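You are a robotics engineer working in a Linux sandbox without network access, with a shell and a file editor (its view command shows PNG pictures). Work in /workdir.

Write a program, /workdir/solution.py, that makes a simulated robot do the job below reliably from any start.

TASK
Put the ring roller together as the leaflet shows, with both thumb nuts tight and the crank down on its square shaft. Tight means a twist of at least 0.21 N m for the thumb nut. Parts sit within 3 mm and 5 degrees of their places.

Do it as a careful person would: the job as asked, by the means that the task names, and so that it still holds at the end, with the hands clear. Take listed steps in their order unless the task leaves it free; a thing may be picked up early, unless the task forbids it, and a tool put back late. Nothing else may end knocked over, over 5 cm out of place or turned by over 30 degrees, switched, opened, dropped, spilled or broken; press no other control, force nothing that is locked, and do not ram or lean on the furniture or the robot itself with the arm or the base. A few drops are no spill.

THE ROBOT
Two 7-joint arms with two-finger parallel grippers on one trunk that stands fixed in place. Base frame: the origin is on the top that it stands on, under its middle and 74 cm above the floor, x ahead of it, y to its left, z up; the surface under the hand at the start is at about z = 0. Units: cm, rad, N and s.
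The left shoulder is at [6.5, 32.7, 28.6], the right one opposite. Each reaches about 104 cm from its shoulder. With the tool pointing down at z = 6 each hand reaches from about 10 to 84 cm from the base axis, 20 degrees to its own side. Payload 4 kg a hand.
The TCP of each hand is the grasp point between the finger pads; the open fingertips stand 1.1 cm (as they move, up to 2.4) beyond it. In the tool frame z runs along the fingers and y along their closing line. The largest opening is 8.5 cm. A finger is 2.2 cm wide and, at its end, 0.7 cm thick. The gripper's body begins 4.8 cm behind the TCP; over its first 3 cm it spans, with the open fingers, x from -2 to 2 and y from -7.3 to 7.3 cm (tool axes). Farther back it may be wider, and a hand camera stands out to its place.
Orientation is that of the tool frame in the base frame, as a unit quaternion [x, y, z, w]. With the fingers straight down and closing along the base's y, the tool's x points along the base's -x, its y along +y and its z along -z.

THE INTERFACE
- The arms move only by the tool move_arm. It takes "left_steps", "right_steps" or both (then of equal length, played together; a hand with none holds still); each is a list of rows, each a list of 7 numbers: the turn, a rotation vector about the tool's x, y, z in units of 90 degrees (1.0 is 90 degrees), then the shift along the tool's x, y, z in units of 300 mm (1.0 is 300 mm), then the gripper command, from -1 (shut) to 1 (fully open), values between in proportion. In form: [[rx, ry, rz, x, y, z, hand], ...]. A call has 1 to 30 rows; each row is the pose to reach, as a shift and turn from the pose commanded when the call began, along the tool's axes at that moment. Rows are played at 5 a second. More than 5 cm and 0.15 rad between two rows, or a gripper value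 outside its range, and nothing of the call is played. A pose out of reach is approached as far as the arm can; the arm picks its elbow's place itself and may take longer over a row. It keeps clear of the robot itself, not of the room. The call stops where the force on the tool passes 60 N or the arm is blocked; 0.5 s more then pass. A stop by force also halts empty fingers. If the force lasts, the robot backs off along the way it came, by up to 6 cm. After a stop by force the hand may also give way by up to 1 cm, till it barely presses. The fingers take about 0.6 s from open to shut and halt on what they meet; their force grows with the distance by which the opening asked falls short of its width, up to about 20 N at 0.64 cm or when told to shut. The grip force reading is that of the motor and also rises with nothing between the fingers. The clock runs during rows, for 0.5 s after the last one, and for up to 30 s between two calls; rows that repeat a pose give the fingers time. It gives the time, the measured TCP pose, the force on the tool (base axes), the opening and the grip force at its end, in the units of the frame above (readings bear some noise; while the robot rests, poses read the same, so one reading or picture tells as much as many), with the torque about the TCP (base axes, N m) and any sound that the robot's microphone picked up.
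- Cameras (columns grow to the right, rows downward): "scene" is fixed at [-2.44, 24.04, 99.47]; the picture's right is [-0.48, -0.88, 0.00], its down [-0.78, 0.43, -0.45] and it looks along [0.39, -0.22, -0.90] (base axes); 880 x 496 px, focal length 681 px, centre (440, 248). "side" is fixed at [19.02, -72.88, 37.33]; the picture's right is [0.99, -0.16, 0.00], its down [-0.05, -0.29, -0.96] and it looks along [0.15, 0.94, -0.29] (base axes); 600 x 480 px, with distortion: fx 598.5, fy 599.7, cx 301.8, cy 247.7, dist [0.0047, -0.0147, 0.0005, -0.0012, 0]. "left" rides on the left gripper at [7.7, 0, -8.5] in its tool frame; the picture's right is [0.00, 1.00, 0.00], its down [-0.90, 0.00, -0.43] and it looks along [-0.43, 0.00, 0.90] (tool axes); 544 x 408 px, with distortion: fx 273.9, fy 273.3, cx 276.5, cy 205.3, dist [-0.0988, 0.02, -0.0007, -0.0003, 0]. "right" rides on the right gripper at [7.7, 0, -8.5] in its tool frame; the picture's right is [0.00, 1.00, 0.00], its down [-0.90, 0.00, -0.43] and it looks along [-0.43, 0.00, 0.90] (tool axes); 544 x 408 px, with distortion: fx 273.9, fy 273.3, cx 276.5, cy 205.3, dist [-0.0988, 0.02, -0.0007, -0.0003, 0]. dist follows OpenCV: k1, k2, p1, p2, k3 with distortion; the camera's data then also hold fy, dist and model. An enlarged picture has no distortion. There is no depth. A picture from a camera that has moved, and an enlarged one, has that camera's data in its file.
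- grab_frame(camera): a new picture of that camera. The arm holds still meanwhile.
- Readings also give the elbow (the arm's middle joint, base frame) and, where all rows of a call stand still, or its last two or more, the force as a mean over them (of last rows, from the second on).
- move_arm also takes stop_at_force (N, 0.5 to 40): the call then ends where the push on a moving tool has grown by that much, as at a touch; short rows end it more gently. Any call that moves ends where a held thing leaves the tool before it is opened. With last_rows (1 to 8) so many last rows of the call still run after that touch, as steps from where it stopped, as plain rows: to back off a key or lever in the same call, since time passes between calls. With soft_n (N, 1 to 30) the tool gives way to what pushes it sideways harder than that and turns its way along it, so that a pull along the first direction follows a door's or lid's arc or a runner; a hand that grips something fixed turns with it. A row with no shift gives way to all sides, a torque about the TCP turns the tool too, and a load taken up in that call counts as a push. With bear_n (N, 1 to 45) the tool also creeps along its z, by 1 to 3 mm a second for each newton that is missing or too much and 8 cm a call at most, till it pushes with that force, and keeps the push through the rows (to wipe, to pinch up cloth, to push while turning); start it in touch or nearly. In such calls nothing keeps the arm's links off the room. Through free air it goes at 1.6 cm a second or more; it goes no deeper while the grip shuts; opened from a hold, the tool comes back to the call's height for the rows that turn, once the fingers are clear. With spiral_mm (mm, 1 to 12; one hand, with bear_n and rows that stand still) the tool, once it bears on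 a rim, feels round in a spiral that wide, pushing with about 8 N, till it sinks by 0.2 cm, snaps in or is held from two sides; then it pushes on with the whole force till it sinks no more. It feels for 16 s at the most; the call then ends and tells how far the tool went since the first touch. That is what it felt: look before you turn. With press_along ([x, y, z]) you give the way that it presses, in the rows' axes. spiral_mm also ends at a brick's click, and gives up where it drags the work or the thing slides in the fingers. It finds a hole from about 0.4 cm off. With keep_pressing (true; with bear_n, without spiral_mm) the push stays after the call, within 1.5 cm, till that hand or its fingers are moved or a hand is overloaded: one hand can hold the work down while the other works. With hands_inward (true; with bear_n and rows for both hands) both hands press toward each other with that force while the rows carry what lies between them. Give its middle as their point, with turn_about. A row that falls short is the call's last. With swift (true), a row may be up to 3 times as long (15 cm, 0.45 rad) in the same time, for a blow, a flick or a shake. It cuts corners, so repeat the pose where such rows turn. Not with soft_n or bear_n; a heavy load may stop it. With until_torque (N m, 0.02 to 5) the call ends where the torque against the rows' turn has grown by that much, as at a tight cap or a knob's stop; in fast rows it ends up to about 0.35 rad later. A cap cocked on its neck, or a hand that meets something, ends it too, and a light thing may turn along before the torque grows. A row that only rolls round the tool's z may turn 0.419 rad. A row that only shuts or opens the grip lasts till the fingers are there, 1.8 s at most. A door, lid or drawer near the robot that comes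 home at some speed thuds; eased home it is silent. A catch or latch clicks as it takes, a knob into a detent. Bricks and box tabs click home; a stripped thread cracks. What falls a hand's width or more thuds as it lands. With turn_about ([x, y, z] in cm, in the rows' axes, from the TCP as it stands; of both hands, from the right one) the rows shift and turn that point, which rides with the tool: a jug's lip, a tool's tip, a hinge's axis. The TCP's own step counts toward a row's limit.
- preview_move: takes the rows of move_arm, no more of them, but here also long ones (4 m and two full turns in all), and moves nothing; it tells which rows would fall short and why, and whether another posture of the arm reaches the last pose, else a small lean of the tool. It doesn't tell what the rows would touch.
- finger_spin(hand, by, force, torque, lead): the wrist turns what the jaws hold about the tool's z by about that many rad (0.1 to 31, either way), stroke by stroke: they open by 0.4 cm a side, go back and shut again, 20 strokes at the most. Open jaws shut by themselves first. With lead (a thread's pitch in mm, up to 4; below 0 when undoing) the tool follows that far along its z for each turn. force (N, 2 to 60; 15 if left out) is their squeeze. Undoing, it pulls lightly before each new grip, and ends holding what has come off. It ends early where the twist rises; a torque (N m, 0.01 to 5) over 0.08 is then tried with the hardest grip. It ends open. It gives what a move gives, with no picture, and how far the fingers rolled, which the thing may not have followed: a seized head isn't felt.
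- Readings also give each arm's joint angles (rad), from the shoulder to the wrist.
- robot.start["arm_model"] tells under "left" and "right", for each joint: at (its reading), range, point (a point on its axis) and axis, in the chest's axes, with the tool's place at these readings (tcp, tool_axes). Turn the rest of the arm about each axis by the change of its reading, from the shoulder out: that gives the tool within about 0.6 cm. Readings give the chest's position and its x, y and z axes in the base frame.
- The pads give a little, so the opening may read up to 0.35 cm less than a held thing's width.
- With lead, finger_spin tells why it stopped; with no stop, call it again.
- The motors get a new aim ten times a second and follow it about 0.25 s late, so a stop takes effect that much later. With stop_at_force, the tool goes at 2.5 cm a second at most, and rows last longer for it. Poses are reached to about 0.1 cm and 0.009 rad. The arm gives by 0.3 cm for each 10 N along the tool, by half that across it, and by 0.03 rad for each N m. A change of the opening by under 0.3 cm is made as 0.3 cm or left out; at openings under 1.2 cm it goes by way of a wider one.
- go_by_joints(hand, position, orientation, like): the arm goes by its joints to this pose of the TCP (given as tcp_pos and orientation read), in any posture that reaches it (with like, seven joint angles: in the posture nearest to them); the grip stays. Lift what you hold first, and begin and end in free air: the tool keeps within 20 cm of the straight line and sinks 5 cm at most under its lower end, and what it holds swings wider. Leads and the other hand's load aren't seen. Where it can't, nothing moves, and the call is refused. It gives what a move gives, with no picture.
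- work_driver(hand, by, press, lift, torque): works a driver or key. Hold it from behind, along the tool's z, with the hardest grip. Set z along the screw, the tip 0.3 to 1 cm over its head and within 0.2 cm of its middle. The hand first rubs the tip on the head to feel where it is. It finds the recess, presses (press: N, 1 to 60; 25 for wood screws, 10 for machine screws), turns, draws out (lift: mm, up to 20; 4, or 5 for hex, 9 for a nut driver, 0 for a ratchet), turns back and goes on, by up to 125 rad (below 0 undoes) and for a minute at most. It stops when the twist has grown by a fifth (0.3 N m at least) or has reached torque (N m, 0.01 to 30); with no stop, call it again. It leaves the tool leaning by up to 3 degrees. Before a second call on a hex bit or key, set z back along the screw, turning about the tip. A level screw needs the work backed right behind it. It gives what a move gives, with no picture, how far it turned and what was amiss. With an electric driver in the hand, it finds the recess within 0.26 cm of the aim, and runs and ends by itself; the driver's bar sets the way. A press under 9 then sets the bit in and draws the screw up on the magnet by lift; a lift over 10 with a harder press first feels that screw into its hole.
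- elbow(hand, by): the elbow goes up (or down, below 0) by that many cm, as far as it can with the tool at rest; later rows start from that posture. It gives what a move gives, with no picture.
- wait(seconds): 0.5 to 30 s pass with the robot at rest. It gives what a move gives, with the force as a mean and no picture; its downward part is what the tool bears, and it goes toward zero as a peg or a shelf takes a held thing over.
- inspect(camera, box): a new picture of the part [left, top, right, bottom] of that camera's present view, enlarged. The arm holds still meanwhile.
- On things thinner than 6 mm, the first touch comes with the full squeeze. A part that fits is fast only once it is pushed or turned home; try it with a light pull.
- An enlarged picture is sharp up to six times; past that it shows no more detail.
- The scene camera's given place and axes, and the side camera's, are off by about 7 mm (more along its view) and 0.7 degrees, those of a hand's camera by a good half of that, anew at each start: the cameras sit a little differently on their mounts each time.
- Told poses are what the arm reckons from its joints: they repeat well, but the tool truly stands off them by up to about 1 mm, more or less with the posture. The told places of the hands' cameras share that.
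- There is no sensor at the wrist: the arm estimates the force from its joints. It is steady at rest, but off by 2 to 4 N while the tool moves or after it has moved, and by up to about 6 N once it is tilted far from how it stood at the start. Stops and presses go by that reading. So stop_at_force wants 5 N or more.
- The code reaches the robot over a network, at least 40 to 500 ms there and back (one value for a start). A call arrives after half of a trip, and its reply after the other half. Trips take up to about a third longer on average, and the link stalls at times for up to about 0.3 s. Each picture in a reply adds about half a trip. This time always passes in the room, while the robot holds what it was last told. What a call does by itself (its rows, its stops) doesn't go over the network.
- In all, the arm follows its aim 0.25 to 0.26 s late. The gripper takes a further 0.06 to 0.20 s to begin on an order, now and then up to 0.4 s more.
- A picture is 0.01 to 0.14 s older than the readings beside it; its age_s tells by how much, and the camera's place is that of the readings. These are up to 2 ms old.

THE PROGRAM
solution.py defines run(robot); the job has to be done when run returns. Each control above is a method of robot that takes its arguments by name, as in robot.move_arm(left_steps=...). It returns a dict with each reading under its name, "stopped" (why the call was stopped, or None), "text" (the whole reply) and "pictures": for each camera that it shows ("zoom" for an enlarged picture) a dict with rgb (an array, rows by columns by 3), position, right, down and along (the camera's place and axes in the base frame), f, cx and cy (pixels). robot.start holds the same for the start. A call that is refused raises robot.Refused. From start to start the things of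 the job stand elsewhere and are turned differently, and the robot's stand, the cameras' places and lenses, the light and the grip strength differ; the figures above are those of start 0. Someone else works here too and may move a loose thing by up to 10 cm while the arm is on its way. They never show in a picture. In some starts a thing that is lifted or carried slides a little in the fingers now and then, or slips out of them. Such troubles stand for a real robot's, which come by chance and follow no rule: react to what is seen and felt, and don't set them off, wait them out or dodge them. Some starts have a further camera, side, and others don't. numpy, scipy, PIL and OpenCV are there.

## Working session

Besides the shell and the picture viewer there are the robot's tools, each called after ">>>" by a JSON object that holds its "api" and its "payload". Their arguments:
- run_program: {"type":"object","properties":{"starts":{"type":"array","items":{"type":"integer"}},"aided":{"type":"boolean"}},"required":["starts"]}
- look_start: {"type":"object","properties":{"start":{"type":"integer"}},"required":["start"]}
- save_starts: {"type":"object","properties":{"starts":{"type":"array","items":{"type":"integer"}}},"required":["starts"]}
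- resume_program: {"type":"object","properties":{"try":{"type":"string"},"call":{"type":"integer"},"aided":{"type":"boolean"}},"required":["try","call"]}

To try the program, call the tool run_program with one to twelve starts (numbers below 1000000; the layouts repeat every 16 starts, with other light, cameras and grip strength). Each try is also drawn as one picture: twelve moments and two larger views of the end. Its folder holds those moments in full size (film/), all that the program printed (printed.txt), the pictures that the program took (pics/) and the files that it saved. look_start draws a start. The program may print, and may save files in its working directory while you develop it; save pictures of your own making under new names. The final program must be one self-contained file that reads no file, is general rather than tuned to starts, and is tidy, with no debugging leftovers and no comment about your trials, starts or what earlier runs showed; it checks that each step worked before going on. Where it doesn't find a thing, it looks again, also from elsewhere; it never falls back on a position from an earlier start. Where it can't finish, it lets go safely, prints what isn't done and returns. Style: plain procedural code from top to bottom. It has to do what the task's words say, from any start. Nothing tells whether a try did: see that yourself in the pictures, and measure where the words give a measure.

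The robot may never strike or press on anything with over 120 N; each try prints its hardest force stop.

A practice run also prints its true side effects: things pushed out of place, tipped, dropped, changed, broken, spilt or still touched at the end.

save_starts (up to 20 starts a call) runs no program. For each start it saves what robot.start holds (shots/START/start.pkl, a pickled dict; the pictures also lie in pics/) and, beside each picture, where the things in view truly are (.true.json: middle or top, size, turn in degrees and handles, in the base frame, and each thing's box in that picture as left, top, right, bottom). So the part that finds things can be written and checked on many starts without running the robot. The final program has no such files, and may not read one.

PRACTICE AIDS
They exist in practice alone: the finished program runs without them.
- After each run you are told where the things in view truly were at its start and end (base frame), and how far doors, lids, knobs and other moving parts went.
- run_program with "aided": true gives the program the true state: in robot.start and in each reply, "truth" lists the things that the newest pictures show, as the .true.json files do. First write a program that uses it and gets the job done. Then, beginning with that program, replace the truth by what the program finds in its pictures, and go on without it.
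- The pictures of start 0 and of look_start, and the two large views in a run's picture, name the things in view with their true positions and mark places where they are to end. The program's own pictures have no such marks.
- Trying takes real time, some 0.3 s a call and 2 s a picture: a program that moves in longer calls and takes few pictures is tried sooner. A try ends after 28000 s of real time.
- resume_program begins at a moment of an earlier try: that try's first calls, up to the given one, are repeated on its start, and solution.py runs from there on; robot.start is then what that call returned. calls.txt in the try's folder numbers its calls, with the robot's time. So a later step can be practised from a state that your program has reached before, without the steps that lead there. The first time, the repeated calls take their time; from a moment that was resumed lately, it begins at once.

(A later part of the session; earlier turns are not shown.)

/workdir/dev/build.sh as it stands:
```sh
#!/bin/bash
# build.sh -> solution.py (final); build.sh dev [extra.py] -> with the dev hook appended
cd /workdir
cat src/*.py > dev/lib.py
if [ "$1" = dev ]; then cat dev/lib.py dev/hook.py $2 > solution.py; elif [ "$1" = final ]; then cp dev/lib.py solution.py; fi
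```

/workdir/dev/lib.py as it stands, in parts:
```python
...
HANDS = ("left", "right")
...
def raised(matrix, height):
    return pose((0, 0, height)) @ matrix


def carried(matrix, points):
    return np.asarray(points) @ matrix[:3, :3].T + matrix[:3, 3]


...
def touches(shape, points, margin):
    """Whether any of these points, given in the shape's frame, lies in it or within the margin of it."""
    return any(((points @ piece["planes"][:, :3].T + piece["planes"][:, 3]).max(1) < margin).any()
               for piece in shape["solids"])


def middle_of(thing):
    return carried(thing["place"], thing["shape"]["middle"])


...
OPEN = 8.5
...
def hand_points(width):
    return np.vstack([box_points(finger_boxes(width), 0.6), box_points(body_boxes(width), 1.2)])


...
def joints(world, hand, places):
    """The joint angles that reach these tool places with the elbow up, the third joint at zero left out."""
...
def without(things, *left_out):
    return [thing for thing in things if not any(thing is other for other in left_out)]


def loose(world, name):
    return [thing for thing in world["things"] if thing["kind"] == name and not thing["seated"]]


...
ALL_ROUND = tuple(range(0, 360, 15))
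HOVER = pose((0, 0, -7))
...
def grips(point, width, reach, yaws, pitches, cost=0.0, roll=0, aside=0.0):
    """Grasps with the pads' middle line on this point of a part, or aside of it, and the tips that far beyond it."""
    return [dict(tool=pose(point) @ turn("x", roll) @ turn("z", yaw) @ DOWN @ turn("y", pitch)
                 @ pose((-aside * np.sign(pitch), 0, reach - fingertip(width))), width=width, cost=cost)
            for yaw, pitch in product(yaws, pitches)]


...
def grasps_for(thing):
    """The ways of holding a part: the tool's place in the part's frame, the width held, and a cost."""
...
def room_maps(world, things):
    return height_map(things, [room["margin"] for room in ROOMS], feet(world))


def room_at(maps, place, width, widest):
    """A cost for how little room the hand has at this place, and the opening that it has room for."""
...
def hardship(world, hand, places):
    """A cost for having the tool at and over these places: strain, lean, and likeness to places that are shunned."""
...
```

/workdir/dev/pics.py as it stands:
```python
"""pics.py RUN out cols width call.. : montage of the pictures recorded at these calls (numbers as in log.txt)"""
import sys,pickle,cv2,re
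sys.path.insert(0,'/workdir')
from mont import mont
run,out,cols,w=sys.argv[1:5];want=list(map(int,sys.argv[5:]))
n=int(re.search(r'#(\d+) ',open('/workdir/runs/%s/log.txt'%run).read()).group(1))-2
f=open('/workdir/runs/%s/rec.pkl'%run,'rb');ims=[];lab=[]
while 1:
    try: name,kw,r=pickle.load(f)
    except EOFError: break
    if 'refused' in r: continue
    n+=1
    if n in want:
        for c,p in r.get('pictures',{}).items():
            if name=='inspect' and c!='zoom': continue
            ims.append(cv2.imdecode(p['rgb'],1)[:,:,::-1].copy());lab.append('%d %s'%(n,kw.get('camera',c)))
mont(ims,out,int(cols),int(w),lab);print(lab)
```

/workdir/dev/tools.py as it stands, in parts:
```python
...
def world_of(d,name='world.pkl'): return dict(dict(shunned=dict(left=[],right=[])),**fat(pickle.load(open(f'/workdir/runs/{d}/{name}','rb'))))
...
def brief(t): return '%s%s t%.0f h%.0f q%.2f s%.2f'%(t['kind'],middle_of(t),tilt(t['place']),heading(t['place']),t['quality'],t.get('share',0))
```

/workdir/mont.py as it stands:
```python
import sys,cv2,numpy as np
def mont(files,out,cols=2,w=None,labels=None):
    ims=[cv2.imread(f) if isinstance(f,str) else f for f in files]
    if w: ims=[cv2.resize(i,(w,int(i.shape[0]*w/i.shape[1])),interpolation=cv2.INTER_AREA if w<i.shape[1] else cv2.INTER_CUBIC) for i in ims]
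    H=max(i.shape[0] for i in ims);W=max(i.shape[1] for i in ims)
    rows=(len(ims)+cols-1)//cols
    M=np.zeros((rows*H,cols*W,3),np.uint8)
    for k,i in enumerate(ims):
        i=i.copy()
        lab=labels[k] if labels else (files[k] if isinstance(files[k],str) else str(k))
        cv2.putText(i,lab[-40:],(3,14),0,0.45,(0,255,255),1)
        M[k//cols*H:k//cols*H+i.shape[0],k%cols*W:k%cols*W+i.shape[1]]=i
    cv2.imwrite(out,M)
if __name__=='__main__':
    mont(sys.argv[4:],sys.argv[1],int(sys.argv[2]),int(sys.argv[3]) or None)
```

```bash
cd /workdir && grep -c "DROP" runs/042_*/log.txt | tr '\n' ' '; echo; awk '/STEP 7/{p=1} p' runs/042_start540/log.txt | grep -v "<search> cpu [0-9.]* \[\]" | cut -c1-190 | sed -n 1,70p
```

```text
runs/042_start528/log.txt:2 runs/042_start530/log.txt:2 runs/042_start531/log.txt:4 runs/042_start532/log.txt:2 runs/042_start534/log.txt:0 runs/042_start535/log.txt:3 runs/042_start536/log.txt:1 runs/042_start537/log.txt:3 runs/042_start538/log.txt:3 runs/042_start539/log.txt:4 runs/042_start540/log.txt:3 runs/042_start542/log.txt:4 
[ 443.9] === STEP 7 nut after call 207
[ 443.9]   <survey> cpu 0.0 ['bush[23.09  5.54  3.75] t0 h-14 q0.86 s0.86', 'bush[23.07 -3.46  3.75] t0 h-48 q0.88 s0.91', 'roller[23.09  5.54  3.8 ] t0 h-29 q0.83 s0.98', 'roller[23.07 -3.4
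[ 443.9]   <best_plan> cpu 0.0 None
[ 443.9]   <best_plan> cpu 0.4 None
[ 443.9]   <set_aside> cpu 0.6 False
[ 449.7] #208 move_arm right 15  p [12.5, 22.5, 19.54] w 8.52 F [-0.5, 0.7, 0.6] Mz -0.05 q [ 1.6  0.7  0.6  1.4 -0.7  1.2 -1.4]  
[ 449.7] #209 inspect {'camera': 'right', 'box': [181, 96, 371, 239]}
[ 449.7]   <settle> explain nut[ 5.47 26.28  0.75] t180 h-0 q0.71 s1.00
[ 449.7]   <settle> explain roller[ 7.3  30.66  1.5 ] t0 h3 q0.41 s0.33
[ 449.7]   <search> cpu 0.8 ['nut[ 5.47 26.28  0.75] t180 h-0 q0.71 s1.00']
[ 449.7]   <survey> cpu 0.0 ['bush[23.09  5.54  3.75] t0 h-14 q0.86 s0.86', 'bush[23.07 -3.46  3.75] t0 h-48 q0.88 s0.91', 'roller[23.09  5.54  3.8 ] t0 h-29 q0.83 s0.98', 'roller[23.07 -3.4
[ 449.7]   <best_plan> cpu 0.0 None
[ 449.7]   <best_plan> cpu 0.3 None
[ 449.7]   <set_aside> cpu 0.6 False
[ 452.9] #210 move_arm right 1  p [12.42, 22.22, 19.67] w 8.52 F [-0.9, 0.8, 1.1] Mz -0.16 q [ 1.6  0.6  0.6  1.4 -0.7  1.2 -1.4]  
[ 452.9] #211 inspect {'camera': 'right', 'box': [181, 94, 371, 236]}
[ 452.9]   <settle> explain nut[ 5.5  26.27  0.75] t180 h-3 q0.71 s1.00
[ 452.9]   <search> cpu 0.6 ['nut[ 5.5  26.27  0.75] t180 h-3 q0.71 s1.00']
[ 452.9]   <survey> cpu 0.0 ['bush[23.09  5.54  3.75] t0 h-14 q0.86 s0.86', 'bush[23.07 -3.46  3.75] t0 h-48 q0.88 s0.91', 'roller[23.09  5.54  3.8 ] t0 h-29 q0.83 s0.98', 'roller[23.07 -3.4
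[ 452.9]   <best_plan> cpu 0.0 None
[ 452.9]   <best_plan> cpu 0.3 None
[ 452.9]   <set_aside> cpu 0.5 False
[ 455.7] #212 move_arm right 1  p [12.38, 22.23, 19.56] w 8.52 F [-0.6, 0.5, 2.5] Mz -0.13 q [ 1.6  0.7  0.6  1.4 -0.7  1.2 -1.4]  
[ 455.7] #213 inspect {'camera': 'right', 'box': [177, 94, 368, 237]}
[ 455.7]   <settle> explain nut[ 5.49 26.27  0.75] t180 h-2 q0.71 s1.00
[ 455.7]   <search> cpu 0.7 ['nut[ 5.49 26.27  0.75] t180 h-2 q0.71 s1.00']
[ 455.7]   <survey> cpu 0.0 ['bush[23.09  5.54  3.75] t0 h-14 q0.86 s0.86', 'bush[23.07 -3.46  3.75] t0 h-48 q0.88 s0.91', 'roller[23.09  5.54  3.8 ] t0 h-29 q0.83 s0.98', 'roller[23.07 -3.4
[ 455.7]   <best_plan> cpu 0.0 None
[ 455.7]   <best_plan> cpu 0.3 None
[ 455.7]   <set_aside> cpu 0.5 False
[ 458.6] #214 move_arm right 1  p [12.38, 22.24, 19.73] w 8.52 F [-0.9, 0.0, 2.5] Mz -0.24 q [ 1.6  0.6  0.6  1.4 -0.7  1.2 -1.4]  
[ 458.6] #215 inspect {'camera': 'right', 'box': [180, 93, 370, 236]}
[ 458.6]   <settle> explain nut[ 5.48 26.26  0.75] t180 h-3 q0.70 s1.00
[ 458.6]   <settle> explain roller[ 7.54 30.72  1.5 ] t0 h3 q0.40 s0.37
[ 458.6]   <search> cpu 0.7 ['nut[ 5.48 26.26  0.75] t180 h-3 q0.70 s1.00']
[ 458.6]   <survey> cpu 0.0 ['bush[23.09  5.54  3.75] t0 h-14 q0.86 s0.86', 'bush[23.07 -3.46  3.75] t0 h-48 q0.88 s0.91', 'roller[23.09  5.54  3.8 ] t0 h-29 q0.83 s0.98', 'roller[23.07 -3.4
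[ 458.6]   <best_plan> cpu 0.0 None
[ 458.6]   <best_plan> cpu 0.3 None
[ 458.6]   <set_aside> cpu 0.5 False
[ 461.6] #216 move_arm right 1  p [12.41, 22.22, 19.53] w 8.52 F [-0.6, 0.3, 2.6] Mz -0.12 q [ 1.6  0.7  0.6  1.4 -0.7  1.2 -1.4]  
[ 461.6] #217 inspect {'camera': 'right', 'box': [179, 94, 370, 238]}
[ 461.6]   <settle> explain nut[ 5.5  26.25  0.75] t180 h4 q0.71 s1.00
[ 461.6]   <search> cpu 0.5 ['nut[ 5.5  26.25  0.75] t180 h4 q0.71 s1.00']
[ 461.6]   <survey> cpu 0.0 ['bush[23.09  5.54  3.75] t0 h-14 q0.86 s0.86', 'bush[23.07 -3.46  3.75] t0 h-48 q0.88 s0.91', 'roller[23.09  5.54  3.8 ] t0 h-29 q0.83 s0.98', 'roller[23.07 -3.4
[ 461.6]   <best_plan> cpu 0.0 None
[ 461.6]   <best_plan> cpu 0.3 None
[ 461.6]   <set_aside> cpu 0.5 False
[ 464.3] #218 move_arm right 1  p [12.4, 22.2, 19.66] w 8.52 F [-0.1, 0.2, 1.9] Mz -0.17 q [ 1.6  0.7  0.6  1.4 -0.7  1.2 -1.4]  
[ 464.3] #219 inspect {'camera': 'right', 'box': [179, 94, 370, 236]}
[ 464.3]   <settle> explain nut[ 5.5  26.26  0.75] t180 h-5 q0.71 s1.00
[ 464.3]   <settle> explain roller[ 7.53 30.69  1.5 ] t0 h-7 q0.41 s0.37
[ 464.3]   <search> cpu 0.5 ['nut[ 5.5  26.26  0.75] t180 h-5 q0.71 s1.00']
[ 464.3]   <survey> cpu 0.0 ['bush[23.09  5.54  3.75] t0 h-14 q0.86 s0.86', 'bush[23.07 -3.46  3.75] t0 h-48 q0.88 s0.91', 'roller[23.09  5.54  3.8 ] t0 h-29 q0.83 s0.98', 'roller[23.07 -3.4
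[ 464.3]   <best_plan> cpu 0.0 None
[ 464.3]   <best_plan> cpu 0.3 None
[ 464.3]   <set_aside> cpu 0.5 False
[ 467.1] #220 move_arm right 1  p [12.49, 22.27, 19.65] w 8.52 F [-0.6, 0.5, 2.4] Mz -0.19 q [ 1.6  0.7  0.6  1.4 -0.7  1.2 -1.4]  
[ 467.1] #221 inspect {'camera': 'right', 'box': [180, 94, 370, 237]}
[ 467.1]   <settle> explain nut[ 5.5  26.24  0.75] t180 h-0 q0.71 s1.00
[ 467.1]   <settle> explain roller[ 8.28 30.03  1.5 ] t0 h2 q0.41 s0.59
[ 467.1]   <search> cpu 0.5 ['nut[ 5.5  26.24  0.75] t180 h-0 q0.71 s1.00']
[ 467.1]   <survey> cpu 0.0 ['bush[23.09  5.54  3.75] t0 h-14 q0.86 s0.86', 'bush[23.07 -3.46  3.75] t0 h-48 q0.88 s0.91', 'roller[23.09  5.54  3.8 ] t0 h-29 q0.83 s0.98', 'roller[23.07 -3.4
[ 467.1]   <best_plan> cpu 0.0 None
[ 467.1]   <best_plan> cpu 0.3 None
[ 467.1]   <set_aside> cpu 0.5 False
[ 469.8] #222 move_arm right 1  p [12.43, 22.12, 19.66] w 8.52 F [-0.4, -0.1, 3.1] Mz -0.19 q [ 1.6  0.7  0.5  1.4 -0.7  1.2 -1.3]  
[ 469.8] #223 inspect {'camera': 'right', 'box': [178, 94, 369, 237]}
[ 469.8]   <settle> explain nut[ 5.49 26.26  0.75] t180 h0 q0.70 s1.00
[ 469.8]   <settle> explain roller[ 7.47 30.32  1.88] t6 h0 q0.47 s0.32
[ 469.8]   <search> cpu 0.5 ['nut[ 5.49 26.26  0.75] t180 h0 q0.70 s1.00']
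```

View /workdir/runs/042_start540/film.png

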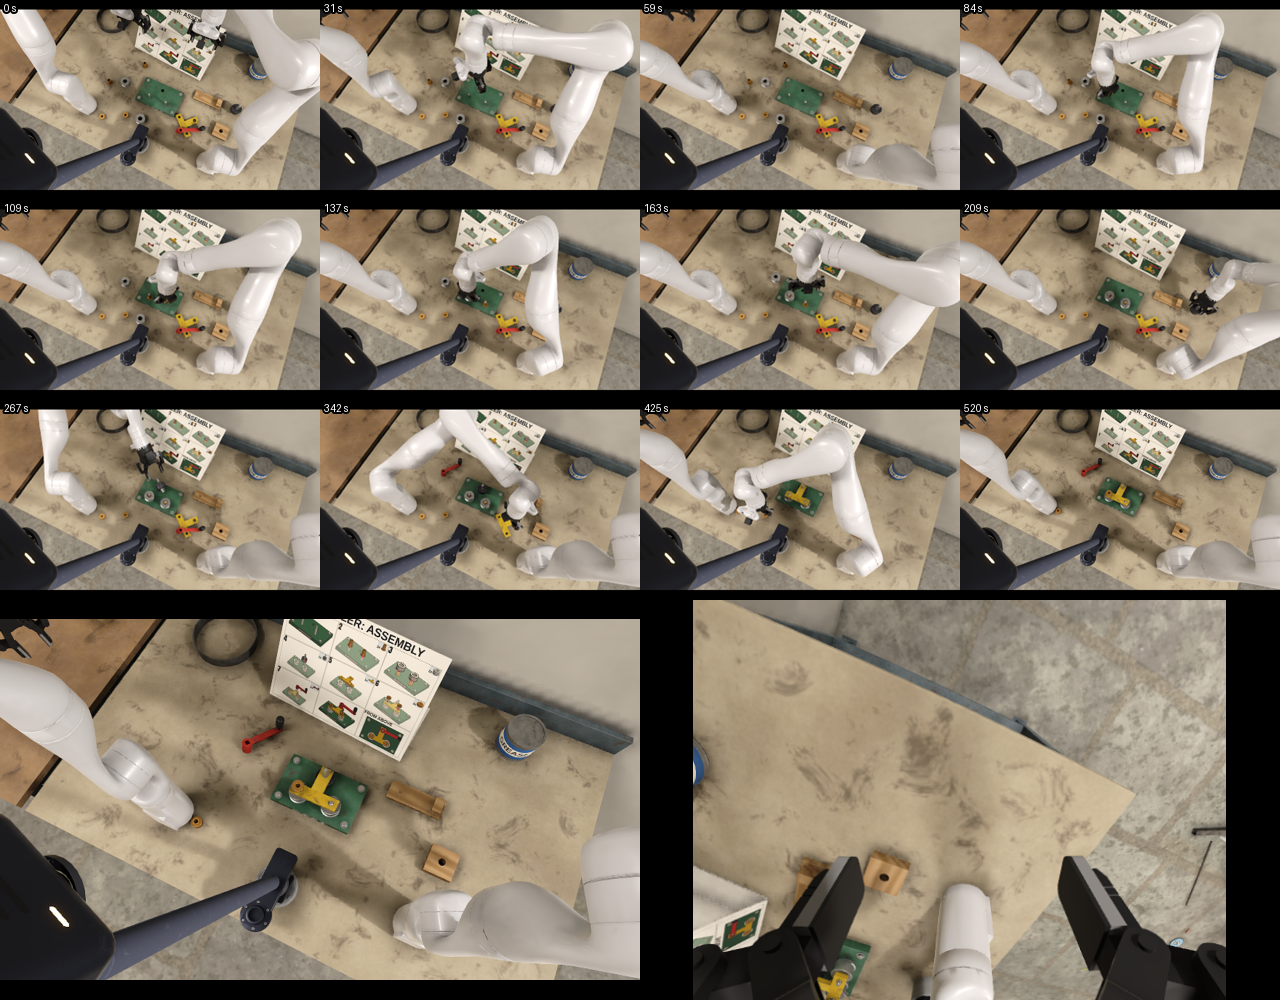

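```bash
cd /workdir && grep "DROP" runs/042_start540/log.txt; cat > /tmp/n540.py <<'E'
import sys; sys.path.insert(0,'dev')
from tools import *
w=world_of('042_start540'); t=loose(w,'nut')[0]; print(brief(t), w['shoulder'], norm(middle_of(t)[:2]-w['shoulder']['left'][:2]))
maps=room_maps(w,without(w['things'],t))
G=grasps_for(t); T=t['place']@np.array([g['tool'] for g in G])
room=np.array([room_at(maps,x,3.0,OPEN)[0] for x in T]); 
print(len(G),'room ok',np.isfinite(room).sum())
for h in HANDS:
    c=hardship(w,h,T); print(h,'reach ok',np.isfinite(c).sum(),'both',np.isfinite(c+room).sum())
for g,x,r in zip(G,T,room):
    if np.isfinite(r): print(np.round(x[:3,2],2),r,joints(w,'right',x)[0],joints(w,'right',x@HOVER)[0],joints(w,'right',raised(x,9))[0],touches(t['shape'],carried(g['tool'],hand_points(3.9)),.3))
E
python /tmp/n540.py; python dev/pics.py 042_start540 v/o.png 1 900 209
```

```text
[ 152.0] !!! DROP roller at [23.67  3.03 13.29]
[ 209.1] !!! DROP drive at [29.82  1.11  8.65]
[ 399.1] !!! DROP nut at [ 9.91 20.28  7.6 ]
nut[ 5.47 26.29  0.75] t180 h-1 q0.71 s1.00 {'left': array([ 6.01, 32.99, 28.58]), 'right': array([  6.01, -33.01,  28.58])} 6.718556423897141
192 room ok 0
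left reach ok 8 both 0
right reach ok 131 both 0
['209 right']
```

View /workdir/v/o.png

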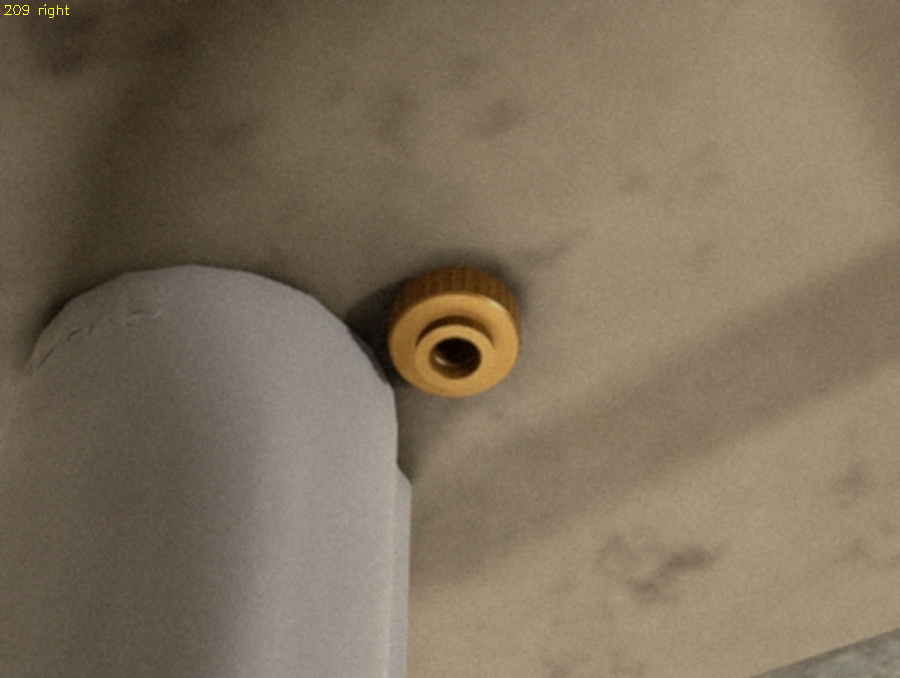

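```bash
cd /workdir && cat > /tmp/n540.py <<'E'
import sys; sys.path.insert(0,'dev')
from tools import *
w=world_of('042_start540'); t=loose(w,'nut')[0]
maps=room_maps(w,without(w['things'],t))
for pitch in (-120,-135,-150,-165,180,165,150,135):
  for h,r in ((.95,.75),(1.1,.25),(.8,.2)):
    G=grips((0,0,h),3.0,r,ALL_ROUND,[pitch]); T=t['place']@np.array([g['tool'] for g in G])
    room=np.array([room_at(maps,x,3.0,OPEN)[0] for x in T]); c=hardship(w,'right',T)
    print(pitch,h,'x up %.2f'%T[0,2,0],'room',np.isfinite(room).sum(),[(np.round(x[:2,2],1).tolist(),a,round(b,1)) for x,a,b in zip(T,room,c) if np.isfinite(a+b)])
E
python /tmp/n540.py
```

```text
-120 0.95 x up 0.87 room 0 []
-120 1.1 x up 0.87 room 0 []
-120 0.8 x up 0.87 room 0 []
-135 0.95 x up 0.71 room 0 []
-135 1.1 x up 0.71 room 0 []
-135 0.8 x up 0.71 room 0 []
-150 0.95 x up 0.50 room 0 []
-150 1.1 x up 0.50 room 0 []
-150 0.8 x up 0.50 room 0 []
-165 0.95 x up 0.26 room 0 []
-165 1.1 x up 0.26 room 0 []
-165 0.8 x up 0.26 room 0 []
180 0.95 x up 0.00 room 0 []
180 1.1 x up 0.00 room 0 []
180 0.8 x up 0.00 room 0 []
165 0.95 x up -0.26 room 0 []
165 1.1 x up -0.26 room 0 []
165 0.8 x up -0.26 room 0 []
150 0.95 x up -0.50 room 0 []
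150 1.1 x up -0.50 room 0 []
150 0.8 x up -0.50 room 0 []
135 0.95 x up -0.71 room 0 []
135 1.1 x up -0.71 room 0 []
135 0.8 x up -0.71 room 0 []
```

```bash
cd /workdir && for s in 535:8 531:8 539:6; do echo "=== $s"; awk -v k="STEP ${s#*:}" 'index($0,k){p=1} p' runs/042_start${s%:*}/log.txt | grep "DROP\|shun\|<pick\|<close_on\|lower_onto\|set_aside\|confirm\|STEP\|turn_crank\|notice crank\|notice nut" | sed 's/cpu [0-9.]* //' | cut -c1-120 | head -52; done
```

```text
=== 535:8
[ 380.1] === STEP 8 crank after call 230
[ 397.9]   <settle> notice crank[ 25.8  -30.49   2.91] t14 h-165 q0.80 s1.00
[ 407.3]   <close_on> True
[ 407.3]   <pick> True
[ 412.1]   <lower_onto_seat> False
[ 415.0]   <confirm> (False, 'crank[33.39 -8.69 10.44] t0 h-103 q0.80 s1.00')
[ 441.9]   <settle> notice crank[ 27.45 -35.31   1.31] t89 h179 q0.81 s0.94
[ 450.9]   <close_on> True
[ 450.9]   <pick> True
[ 450.9] !!! DROP crank at [ 26.33 -24.58   6.02]
[ 458.2]   <set_aside> True
[ 491.6]   <settle> notice crank[ 21.53 -20.9    1.24] t91 h-141 q0.80 s1.00
[ 497.7]   <settle> notice crank[ 21.43 -20.89   1.32] t88 h-141 q0.76 s0.90
[ 503.4]   <settle> notice crank[ 21.59 -20.9    1.23] t91 h-141 q0.80 s1.00
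[ 509.4]   <settle> notice crank[ 21.46 -20.86   1.36] t91 h-141 q0.68 s0.92
[ 516.4]   <close_on> True
[ 516.4]   <pick> True
[ 524.8]   <settle> notice crank[ 23.85 -26.15   1.4 ] t95 h180 q0.76 s0.88
[ 524.8]   <set_aside> True
[ 545.0]   <settle> notice crank[ 23.87 -26.34   1.3 ] t91 h180 q0.80 s1.00
[ 551.8]   <close_on> True
[ 551.8]   <pick> True
[ 557.2]   <set_aside> True
[ 584.5]   <settle> notice crank[ 24.47 -27.14   2.91] t14 h145 q0.80 s1.00
[ 594.5]   <close_on> True
[ 594.5]   <pick> True
[ 599.1]   <lower_onto_seat> False
[ 601.5]   <confirm> (False, 'crank[33.41 -8.69 10.44] t0 h-103 q0.80 s1.00')
[ 630.4]   <settle> notice crank[ 23.12 -29.81   1.38] t91 h134 q0.67 s0.85
[ 637.8]   <close_on> True
[ 637.8]   <pick> True
[ 646.6]   <settle> notice crank[ 23.94 -26.     1.37] t91 h-150 q0.68 s0.89
[ 646.6]   <set_aside> True
[ 661.1]   <settle> notice crank[ 23.97 -26.     1.33] t91 h-149 q0.75 s1.00
[ 667.4]   <close_on> True
[ 667.4]   <pick> True
[ 677.3]   <set_aside> True
[ 706.7]   <settle> notice crank[ 22.95 -25.86   2.92] t14 h21 q0.82 s1.00
[ 712.2]   <close_on> True
[ 712.2]   <pick> True
[ 724.7]   <lower_onto_seat> True
[ 727.8]   <confirm> (True, 'crank[33.42 -8.69 10.44] t0 h-103 q0.84 s1.00')
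[ 741.6]   <close_on> True
[ 744.9]   <confirm> (True, 'crank[34.25 -8.81 10.44] t0 h-93 q0.80 s1.00')
[ 750.9]   <close_on> True
[ 753.9]   <confirm> (True, 'crank[34.55 -8.81 10.44] t0 h-89 q0.79 s1.00')
[ 753.9]   <turn_crank> True
=== 531:8
[ 484.5] === STEP 8 crank after call 235
[ 500.9]   <settle> notice crank[ 15.77 -18.63   2.93] t14 h53 q0.78 s1.00
[ 510.6]   <close_on> True
[ 510.6]   <pick> True
[ 510.6] !!! DROP crank at [ 18.31 -16.84   8.15]
[ 519.2]   <lower_onto_seat> False
[ 522.9]   <confirm> (False, 'crank[34.64 -8.86 10.44] t0 h-90 q0.78 s1.00')
[ 544.2]   <shun> right [ 10.98 -12.37   2.78] 15 reach_for
[ 572.9]   <shun> left [ 10.98 -12.37   2.78] 15 reach_for
[ 574.9]   <shun> left [ 10.98 -12.37   2.78] 15 reach_for
[ 577.4]   <shun> left [ 15.06 -18.37   3.11] 15 reach_for
[ 577.4]   <shun> left [ 15.06 -18.37   3.11] 2.5 pick
[ 577.4]   <pick> False
[ 577.4]   <set_aside> True
[ 593.0]   <settle> notice crank[ 14.06 -17.93   1.36] t91 h84 q0.74 s0.92
[ 603.2]   <close_on> True
[ 603.2]   <pick> True
[ 614.6]   <settle> notice crank[38.05 17.92  1.34] t91 h-30 q0.72 s0.93
[ 614.6]   <set_aside> True
[ 630.9]   <settle> notice crank[37.95 17.88  1.29] t91 h-30 q0.78 s1.00
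[ 641.7]   <close_on> True
[ 641.7]   <pick> True
[ 653.5]   <settle> notice crank[37.98 18.04  2.92] t14 h-30 q0.69 s1.00
[ 653.5]   <set_aside> True
[ 671.7]   <settle> notice crank[37.92 17.87  2.91] t14 h-30 q0.79 s1.00
[ 678.6]   <close_on> True
[ 678.6]   <pick> True
[ 688.1]   <lower_onto_seat> True
[ 692.9]   <confirm> (True, 'crank[34.64 -8.86 10.44] t0 h-90 q0.80 s1.00')
[ 692.9]   <turn_crank> True
=== 539:6
[ 283.1] === STEP 6 nut after call 172
[ 303.9]   <settle> notice nut[46.01 25.82  0.74] t0 h0 q0.74 s1.00
[ 309.5]   <close_on> True
[ 309.5]   <pick> True
[ 309.5] !!! DROP nut at [33.89 29.03 15.63]
[ 317.9]   <lower_onto_seat> False
[ 328.1]   <confirm> (False, 'nut[28.05 30.62  7.25] t0 h0 q0.74 s1.00')
[ 340.6]   <settle> notice crank[44.54  3.63  3.55] t21 h60 q0.81 s0.89
[ 348.2]   <settle> notice nut[43.42 18.61  0.77] t180 h-3 q0.80 s1.00
[ 354.5]   <close_on> True
[ 354.5]   <pick> True
[ 365.1]   <settle> notice nut[14.39 14.45  1.69] t90 h-119 q0.78 s1.00
[ 365.1]   <set_aside> True
[ 385.8]   <shun> right [12.78 15.34  3.16] 15 reach_for
[ 387.1]   <shun> right [12.78 15.34  3.16] 15 reach_for
[ 388.4]   <shun> right [12.49 15.51  2.73] 15 reach_for
[ 389.7]   <shun> right [12.78 15.34  3.16] 15 reach_for
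[ 389.7]   <shun> right [12.78 15.34  3.16] 2.5 pick
[ 389.7]   <pick> False
[ 389.7]   <set_aside> True
[ 394.1]   <settle> notice nut[14.26 14.52  1.51] t90 h-119 q0.88 s1.00
[ 399.6]   <close_on> True
[ 399.6]   <pick> True
[ 409.1]   <settle> notice nut[13.94 13.97  1.51] t90 h0 q0.83 s1.00
[ 409.1]   <set_aside> True
[ 429.9]   <settle> notice nut[13.89 14.06  1.62] t90 h-0 q0.80 s1.00
[ 435.9]   <close_on> True
[ 435.9]   <pick> True
[ 447.4]   <settle> notice nut[29.96  6.12  0.76] t0 h107 q0.82 s1.00
[ 447.4]   <set_aside> True
[ 459.4]   <settle> notice nut[29.96  5.93  0.75] t0 h111 q0.77 s1.00
[ 465.0]   <close_on> True
[ 465.0]   <pick> True
[ 471.1]   <lower_onto_seat> True
[ 475.8]   <confirm> (True, 'nut[28.05 30.62  8.08] t0 h168 q0.88 s1.00')
[ 475.8] === STEP 7 nut after call 263
[ 485.8]   <settle> notice nut[23.5  63.57  0.76] t0 h0 q0.82 s1.00
[ 491.6]   <close_on> True
[ 491.6]   <pick> True
[ 499.7]   <lower_onto_seat> True
[ 504.7]   <confirm> (True, 'nut[28.12 21.63  8.08] t0 h-74 q0.83 s1.00')
[ 504.7] === STEP 8 crank after call 281
[ 509.9]   <settle> notice crank[44.37  3.44  3.55] t21 h60 q0.77 s1.00
[ 518.2]   <close_on> True
[ 518.2]   <pick> True
[ 530.9]   <lower_onto_seat> True
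[ 533.9]   <confirm> (True, 'crank[34.47 21.26 10.44] t0 h-90 q0.78 s1.00')
[ 533.9]   <turn_crank> True
```

```bash
cd /workdir && awk '/STEP 8/{p=1} p' runs/042_start535/log.txt | grep -v "<search\|<survey\|explain" | awk -F'[][]' '($2+0>=397 && $2+0<=413) || ($2+0>=584 && $2+0<=600) || ($2+0>=706 && $2+0<=722)' | sed 's/cpu [0-9.]* //; s/move_arm/mv/' | cut -c1-260; echo; for d in runs/0*/; do n=$(grep -c "left the\|has left\|slipped" $d/log.txt 2>/dev/null); m=$(grep -c DROP $d/log.txt 2>/dev/null); [ -n "$n" ] && [ "$n" != 0 ] && echo -n "$(basename $d):$n/$m "; done
```

```text
[ 397.9] #236 mv left 3  p [27.28, -30.25, 10.49] w 3.74 F [0.0, -1.4, 1.1] Mz 0.04 q [ 1.3  1.1  0.3  0.8 -0.3  1.3 -1.4]  
[ 397.9] #237 inspect {'camera': 'left', 'box': [60, 67, 481, 383]}
[ 397.9]   <settle> notice crank[ 25.8  -30.49   2.91] t14 h-165 q0.80 s1.00
[ 397.9]   <best_plan> crank left c1.6 open3.8 w1.8 g[3.69 0.   3.97] tilt 1/15 goal[34.49 -3.9   6.55] t0 h-103
[ 405.6] #238 mv left 2 {'stop_at_force': 12} p [26.85, -30.16, 3.07] w 3.74 F [0.3, -1.8, 1.9] Mz 0.1 q [ 1.3  1.1  0.3  0.9 -0.3  1.2 -1.4]  
[ 407.3] #239 mv left 1  p [26.88, -30.24, 3.11] w 1.79 F [0.1, 0.0, 3.2] Mz 0.02 q [ 1.3  1.1  0.3  0.9 -0.3  1.2 -1.4]  
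[ 407.3]   <close_on> True
[ 407.3]   <pick> True
[ 408.9] #240 mv left 10  p [27.4, -24.5, 8.34] w 0.0 F [0.0, -0.8, 0.5] Mz 0.13 q [ 1.3  0.9  0.3  1.2 -0.4  1.1 -1.5] stopped in row 4 (left hand): the held thing left the tool; the commanded pose is now the  
[ 409.7] #241 mv left 1  p [27.43, -24.51, 8.33] w 0.0 F [0.1, -0.9, 0.6] Mz 0.11 q [ 1.3  0.9  0.3  1.2 -0.4  1.1 -1.5]  
[ 410.9] #242 mv left 1  p [27.42, -24.51, 8.32] w 1.01 F [0.1, -0.8, 0.5] Mz 0.11 q [ 1.3  0.9  0.3  1.2 -0.4  1.1 -1.5]  
[ 412.1] #243 mv left 3  p [27.79, -24.03, 15.34] w 1.01 F [-1.3, -0.7, -0.4] Mz -0.06 q [ 1.3  0.8  0.3  1.1 -0.3  1.2 -1.5]  
[ 412.1]   <lower_onto_seat> False
[ 412.1] #244 inspect {'camera': 'left', 'box': [0, 0, 544, 408]}
[ 412.1]   <plate_shift> [ 0.    0.   -0.   -0.07  0.13  0.  ]
[ 412.1] #245 inspect {'camera': 'left', 'box': [0, 0, 544, 408]}
[ 412.1]   <offset> (array([ 0.04, -0.18,  0.83]), array([ 0.04, -0.02]), 'h -0.1')
[ 584.5] #314 mv left 3  p [25.65, -28.2, 10.37] w 3.74 F [-0.3, -0.8, 0.8] Mz 0.03 q [ 1.   1.1 -0.9  0.9  0.7  1.4 -1. ]  
[ 584.5] #315 inspect {'camera': 'left', 'box': [55, 66, 481, 385]}
[ 584.5]   <settle> notice crank[ 24.47 -27.14   2.91] t14 h145 q0.80 s1.00
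[ 584.5]   <best_plan> crank left c1.7 open3.8 w1.8 g[3.69 0.   3.97] tilt 1/15 goal[34.49 -3.9   6.55] t0 h-103
[ 593.2] #316 mv left 2 {'stop_at_force': 12} p [25.44, -27.85, 3.21] w 3.74 F [0.3, -0.7, 0.1] Mz 0.22 q [ 1.   1.2 -0.8  1.   0.8  1.2 -1. ]  
[ 594.5] #317 mv left 1  p [25.42, -27.84, 3.17] w 1.79 F [0.6, -0.5, 0.0] Mz 0.16 q [ 1.   1.2 -0.8  1.   0.8  1.2 -1. ]  
[ 594.5]   <close_on> True
[ 594.5]   <pick> True
[ 596.1] #318 mv left 16  p [26.79, -21.56, 8.49] w 0.0 F [-0.7, -1.1, 0.2] Mz 0.05 q [ 0.8  1.  -0.8  1.3  0.6  1.1 -1.6] stopped in row 6 (left hand): the held thing left the tool; the commanded pose is now the  
[ 596.9] #319 mv left 1  p [26.8, -21.56, 8.49] w 0.0 F [-1.1, -1.5, 0.5] Mz 0.07 q [ 0.8  1.  -0.8  1.3  0.6  1.1 -1.6]  
[ 597.9] #320 mv left 1  p [26.8, -21.56, 8.49] w 1.01 F [-0.9, -1.5, 0.6] Mz 0.07 q [ 0.8  1.  -0.8  1.3  0.6  1.1 -1.6]  
[ 599.1] #321 mv left 3  p [27.15, -21.03, 15.51] w 1.01 F [-0.2, -1.5, 0.7] Mz 0.07 q [ 0.8  0.9 -0.8  1.3  0.6  1.2 -1.5]  
[ 599.1]   <lower_onto_seat> False
[ 599.1] #322 inspect {'camera': 'left', 'box': [0, 0, 544, 408]}
[ 599.1]   <plate_shift> [-0.    0.   -0.02 -0.06  0.11  0.  ]
[ 599.1] #323 inspect {'camera': 'left', 'box': [0, 0, 533, 400]}
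[ 599.1]   <offset> (array([ 0.09, -0.2 ,  0.27]), array([ 0.06, -0.06]), 'h 0.1')
[ 706.7] #369 mv left 11  p [21.92, -26.33, 10.46] w 3.74 F [0.7, -2.2, 0.6] Mz 0.1 q [ 1.   1.1 -0.9  1.1  0.8  1.3  1. ]  
[ 706.7] #370 inspect {'camera': 'left', 'box': [58, 64, 481, 382]}
[ 706.7]   <settle> notice crank[ 22.95 -25.86   2.92] t14 h21 q0.82 s1.00
[ 706.7]   <best_plan> crank left c2.3 open3.8 w1.8 g[3.69 0.   3.97] tilt 1/15 goal[34.49 -3.9   6.55] t0 h-103
[ 711.2] #371 mv left 2 {'stop_at_force': 12} p [21.85, -26.25, 3.28] w 3.74 F [0.4, -1.4, -0.5] Mz 0.13 q [ 1.   1.1 -0.8  1.1  0.8  1.2  1. ]  
[ 712.2] #372 mv left 1  p [21.86, -26.25, 3.29] w 1.79 F [0.2, -1.6, -0.1] Mz 0.04 q [ 1.   1.1 -0.8  1.1  0.8  1.2  1. ]  
[ 712.2]   <close_on> True
[ 712.2]   <pick> True
[ 717.2] #373 mv left 22  p [28.72, -13.17, 12.72] w 1.79 F [-0.2, -1.0, -2.9] Mz 0.1 q [ 0.8  0.6 -0.3  1.7  0.1  0.8 -1.2]  
[ 720.0] #374 mv left 10  p [33.67, -7.51, 15.45] w 1.79 F [-1.2, -0.5, -1.8] Mz 0.32 q [ 0.8  0.5 -0.1  1.8 -0.3  0.7 -2. ]  
[ 720.0] #375 inspect {'camera': 'left', 'box': [9, 18, 528, 408]}
[ 720.0]   <measure_held> True change in tool frame [-0.02 -0.06 -0.02  0.03 -0.15 -0.09] [0.88 0.88 0.88]
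[ 720.0] #376 inspect {'camera': 'left', 'box': [0, 0, 544, 408]}
[ 720.0]   <plate_shift> [ 0.    0.    0.01 -0.04 -0.01  0.  ]
[ 721.7] #377 mv left 1 {'stop_at_force': 10} p [33.81, -7.63, 13.72] w 1.79 F [-1.5, -0.1, -3.1] Mz 0.34 q [ 0.8  0.5 -0.1  1.8 -0.3  0.7 -2. ]  

009_start8:2/0 011_start8:2/0 012_start0:2/0 012_start13:2/0 015_start79:1/0 016_start83:1/0 017_start66:1/1 018_start70:1/3 022_start103:1/0 022_start107:6/0 022_start109:1/0 022_start97:1/0 022_start98:1/0 028_start107:3/0 031_start304:1/0 031_start307:2/0 031_start309:2/0 031_start311:1/0 031_start318:1/0 033_start400:2/0 033_start401:2/0 033_start407:1/0 033_start411:1/0 035_start503:2/0 038_start512:4/3 038_start517:1/3 038_start520:1/2 038_start523:3/1 038_start526:1/4 042_start534:1/0 042_start535:6/3 042_start538:3/3 042_start540:1/3 
```

```bash
cd /workdir && echo '{}' > dev/cfg.json && dev/build.sh final && cp -r src /tmp/src_043 && cp solution.py /tmp/solution_043.py && wc -l solution.py && awk 'length>120' solution.py; grep -n "print(\|open(\|pickle\|truth\|import " solution.py; grep -n -i "#.*\(trial\|debug\|todo\|earlier run\)" solution.py; python - <<'E'
import ast,re
s=open('/workdir/solution.py').read(); t=ast.parse(s)
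names=[n.name for n in t.body if isinstance(n,ast.FunctionDef)]+[x.id for n in t.body if isinstance(n,ast.Assign) for tg in n.targets for x in ast.walk(tg) if isinstance(x,ast.Name)]
print('unused:',[n for n in names if len(re.findall(r'\b'+n+r'\b',s))<2],'dups:',[n for n in set(names) if names.count(n)>1])
E
python -m pyflakes solution.py 2>&1 | head -5
```

```text
1781 solution.py
7:from contextlib import suppress
8:from functools import cache
9:from itertools import product
11:import cv2
12:import numpy as np
13:from numpy.linalg import inv, norm
14:from scipy.optimize import least_squares
15:from scipy.spatial import ConvexHull
16:from scipy.spatial.transform import Rotation
1780:            print("The robot refused a call:", refusal)
1781:    print("Not done: " + ", ".join(world["undone"]) if world["undone"] else "The ring roller is put together.")
unused: ['run'] dups: []
python3.13: No module named pyflakes
```

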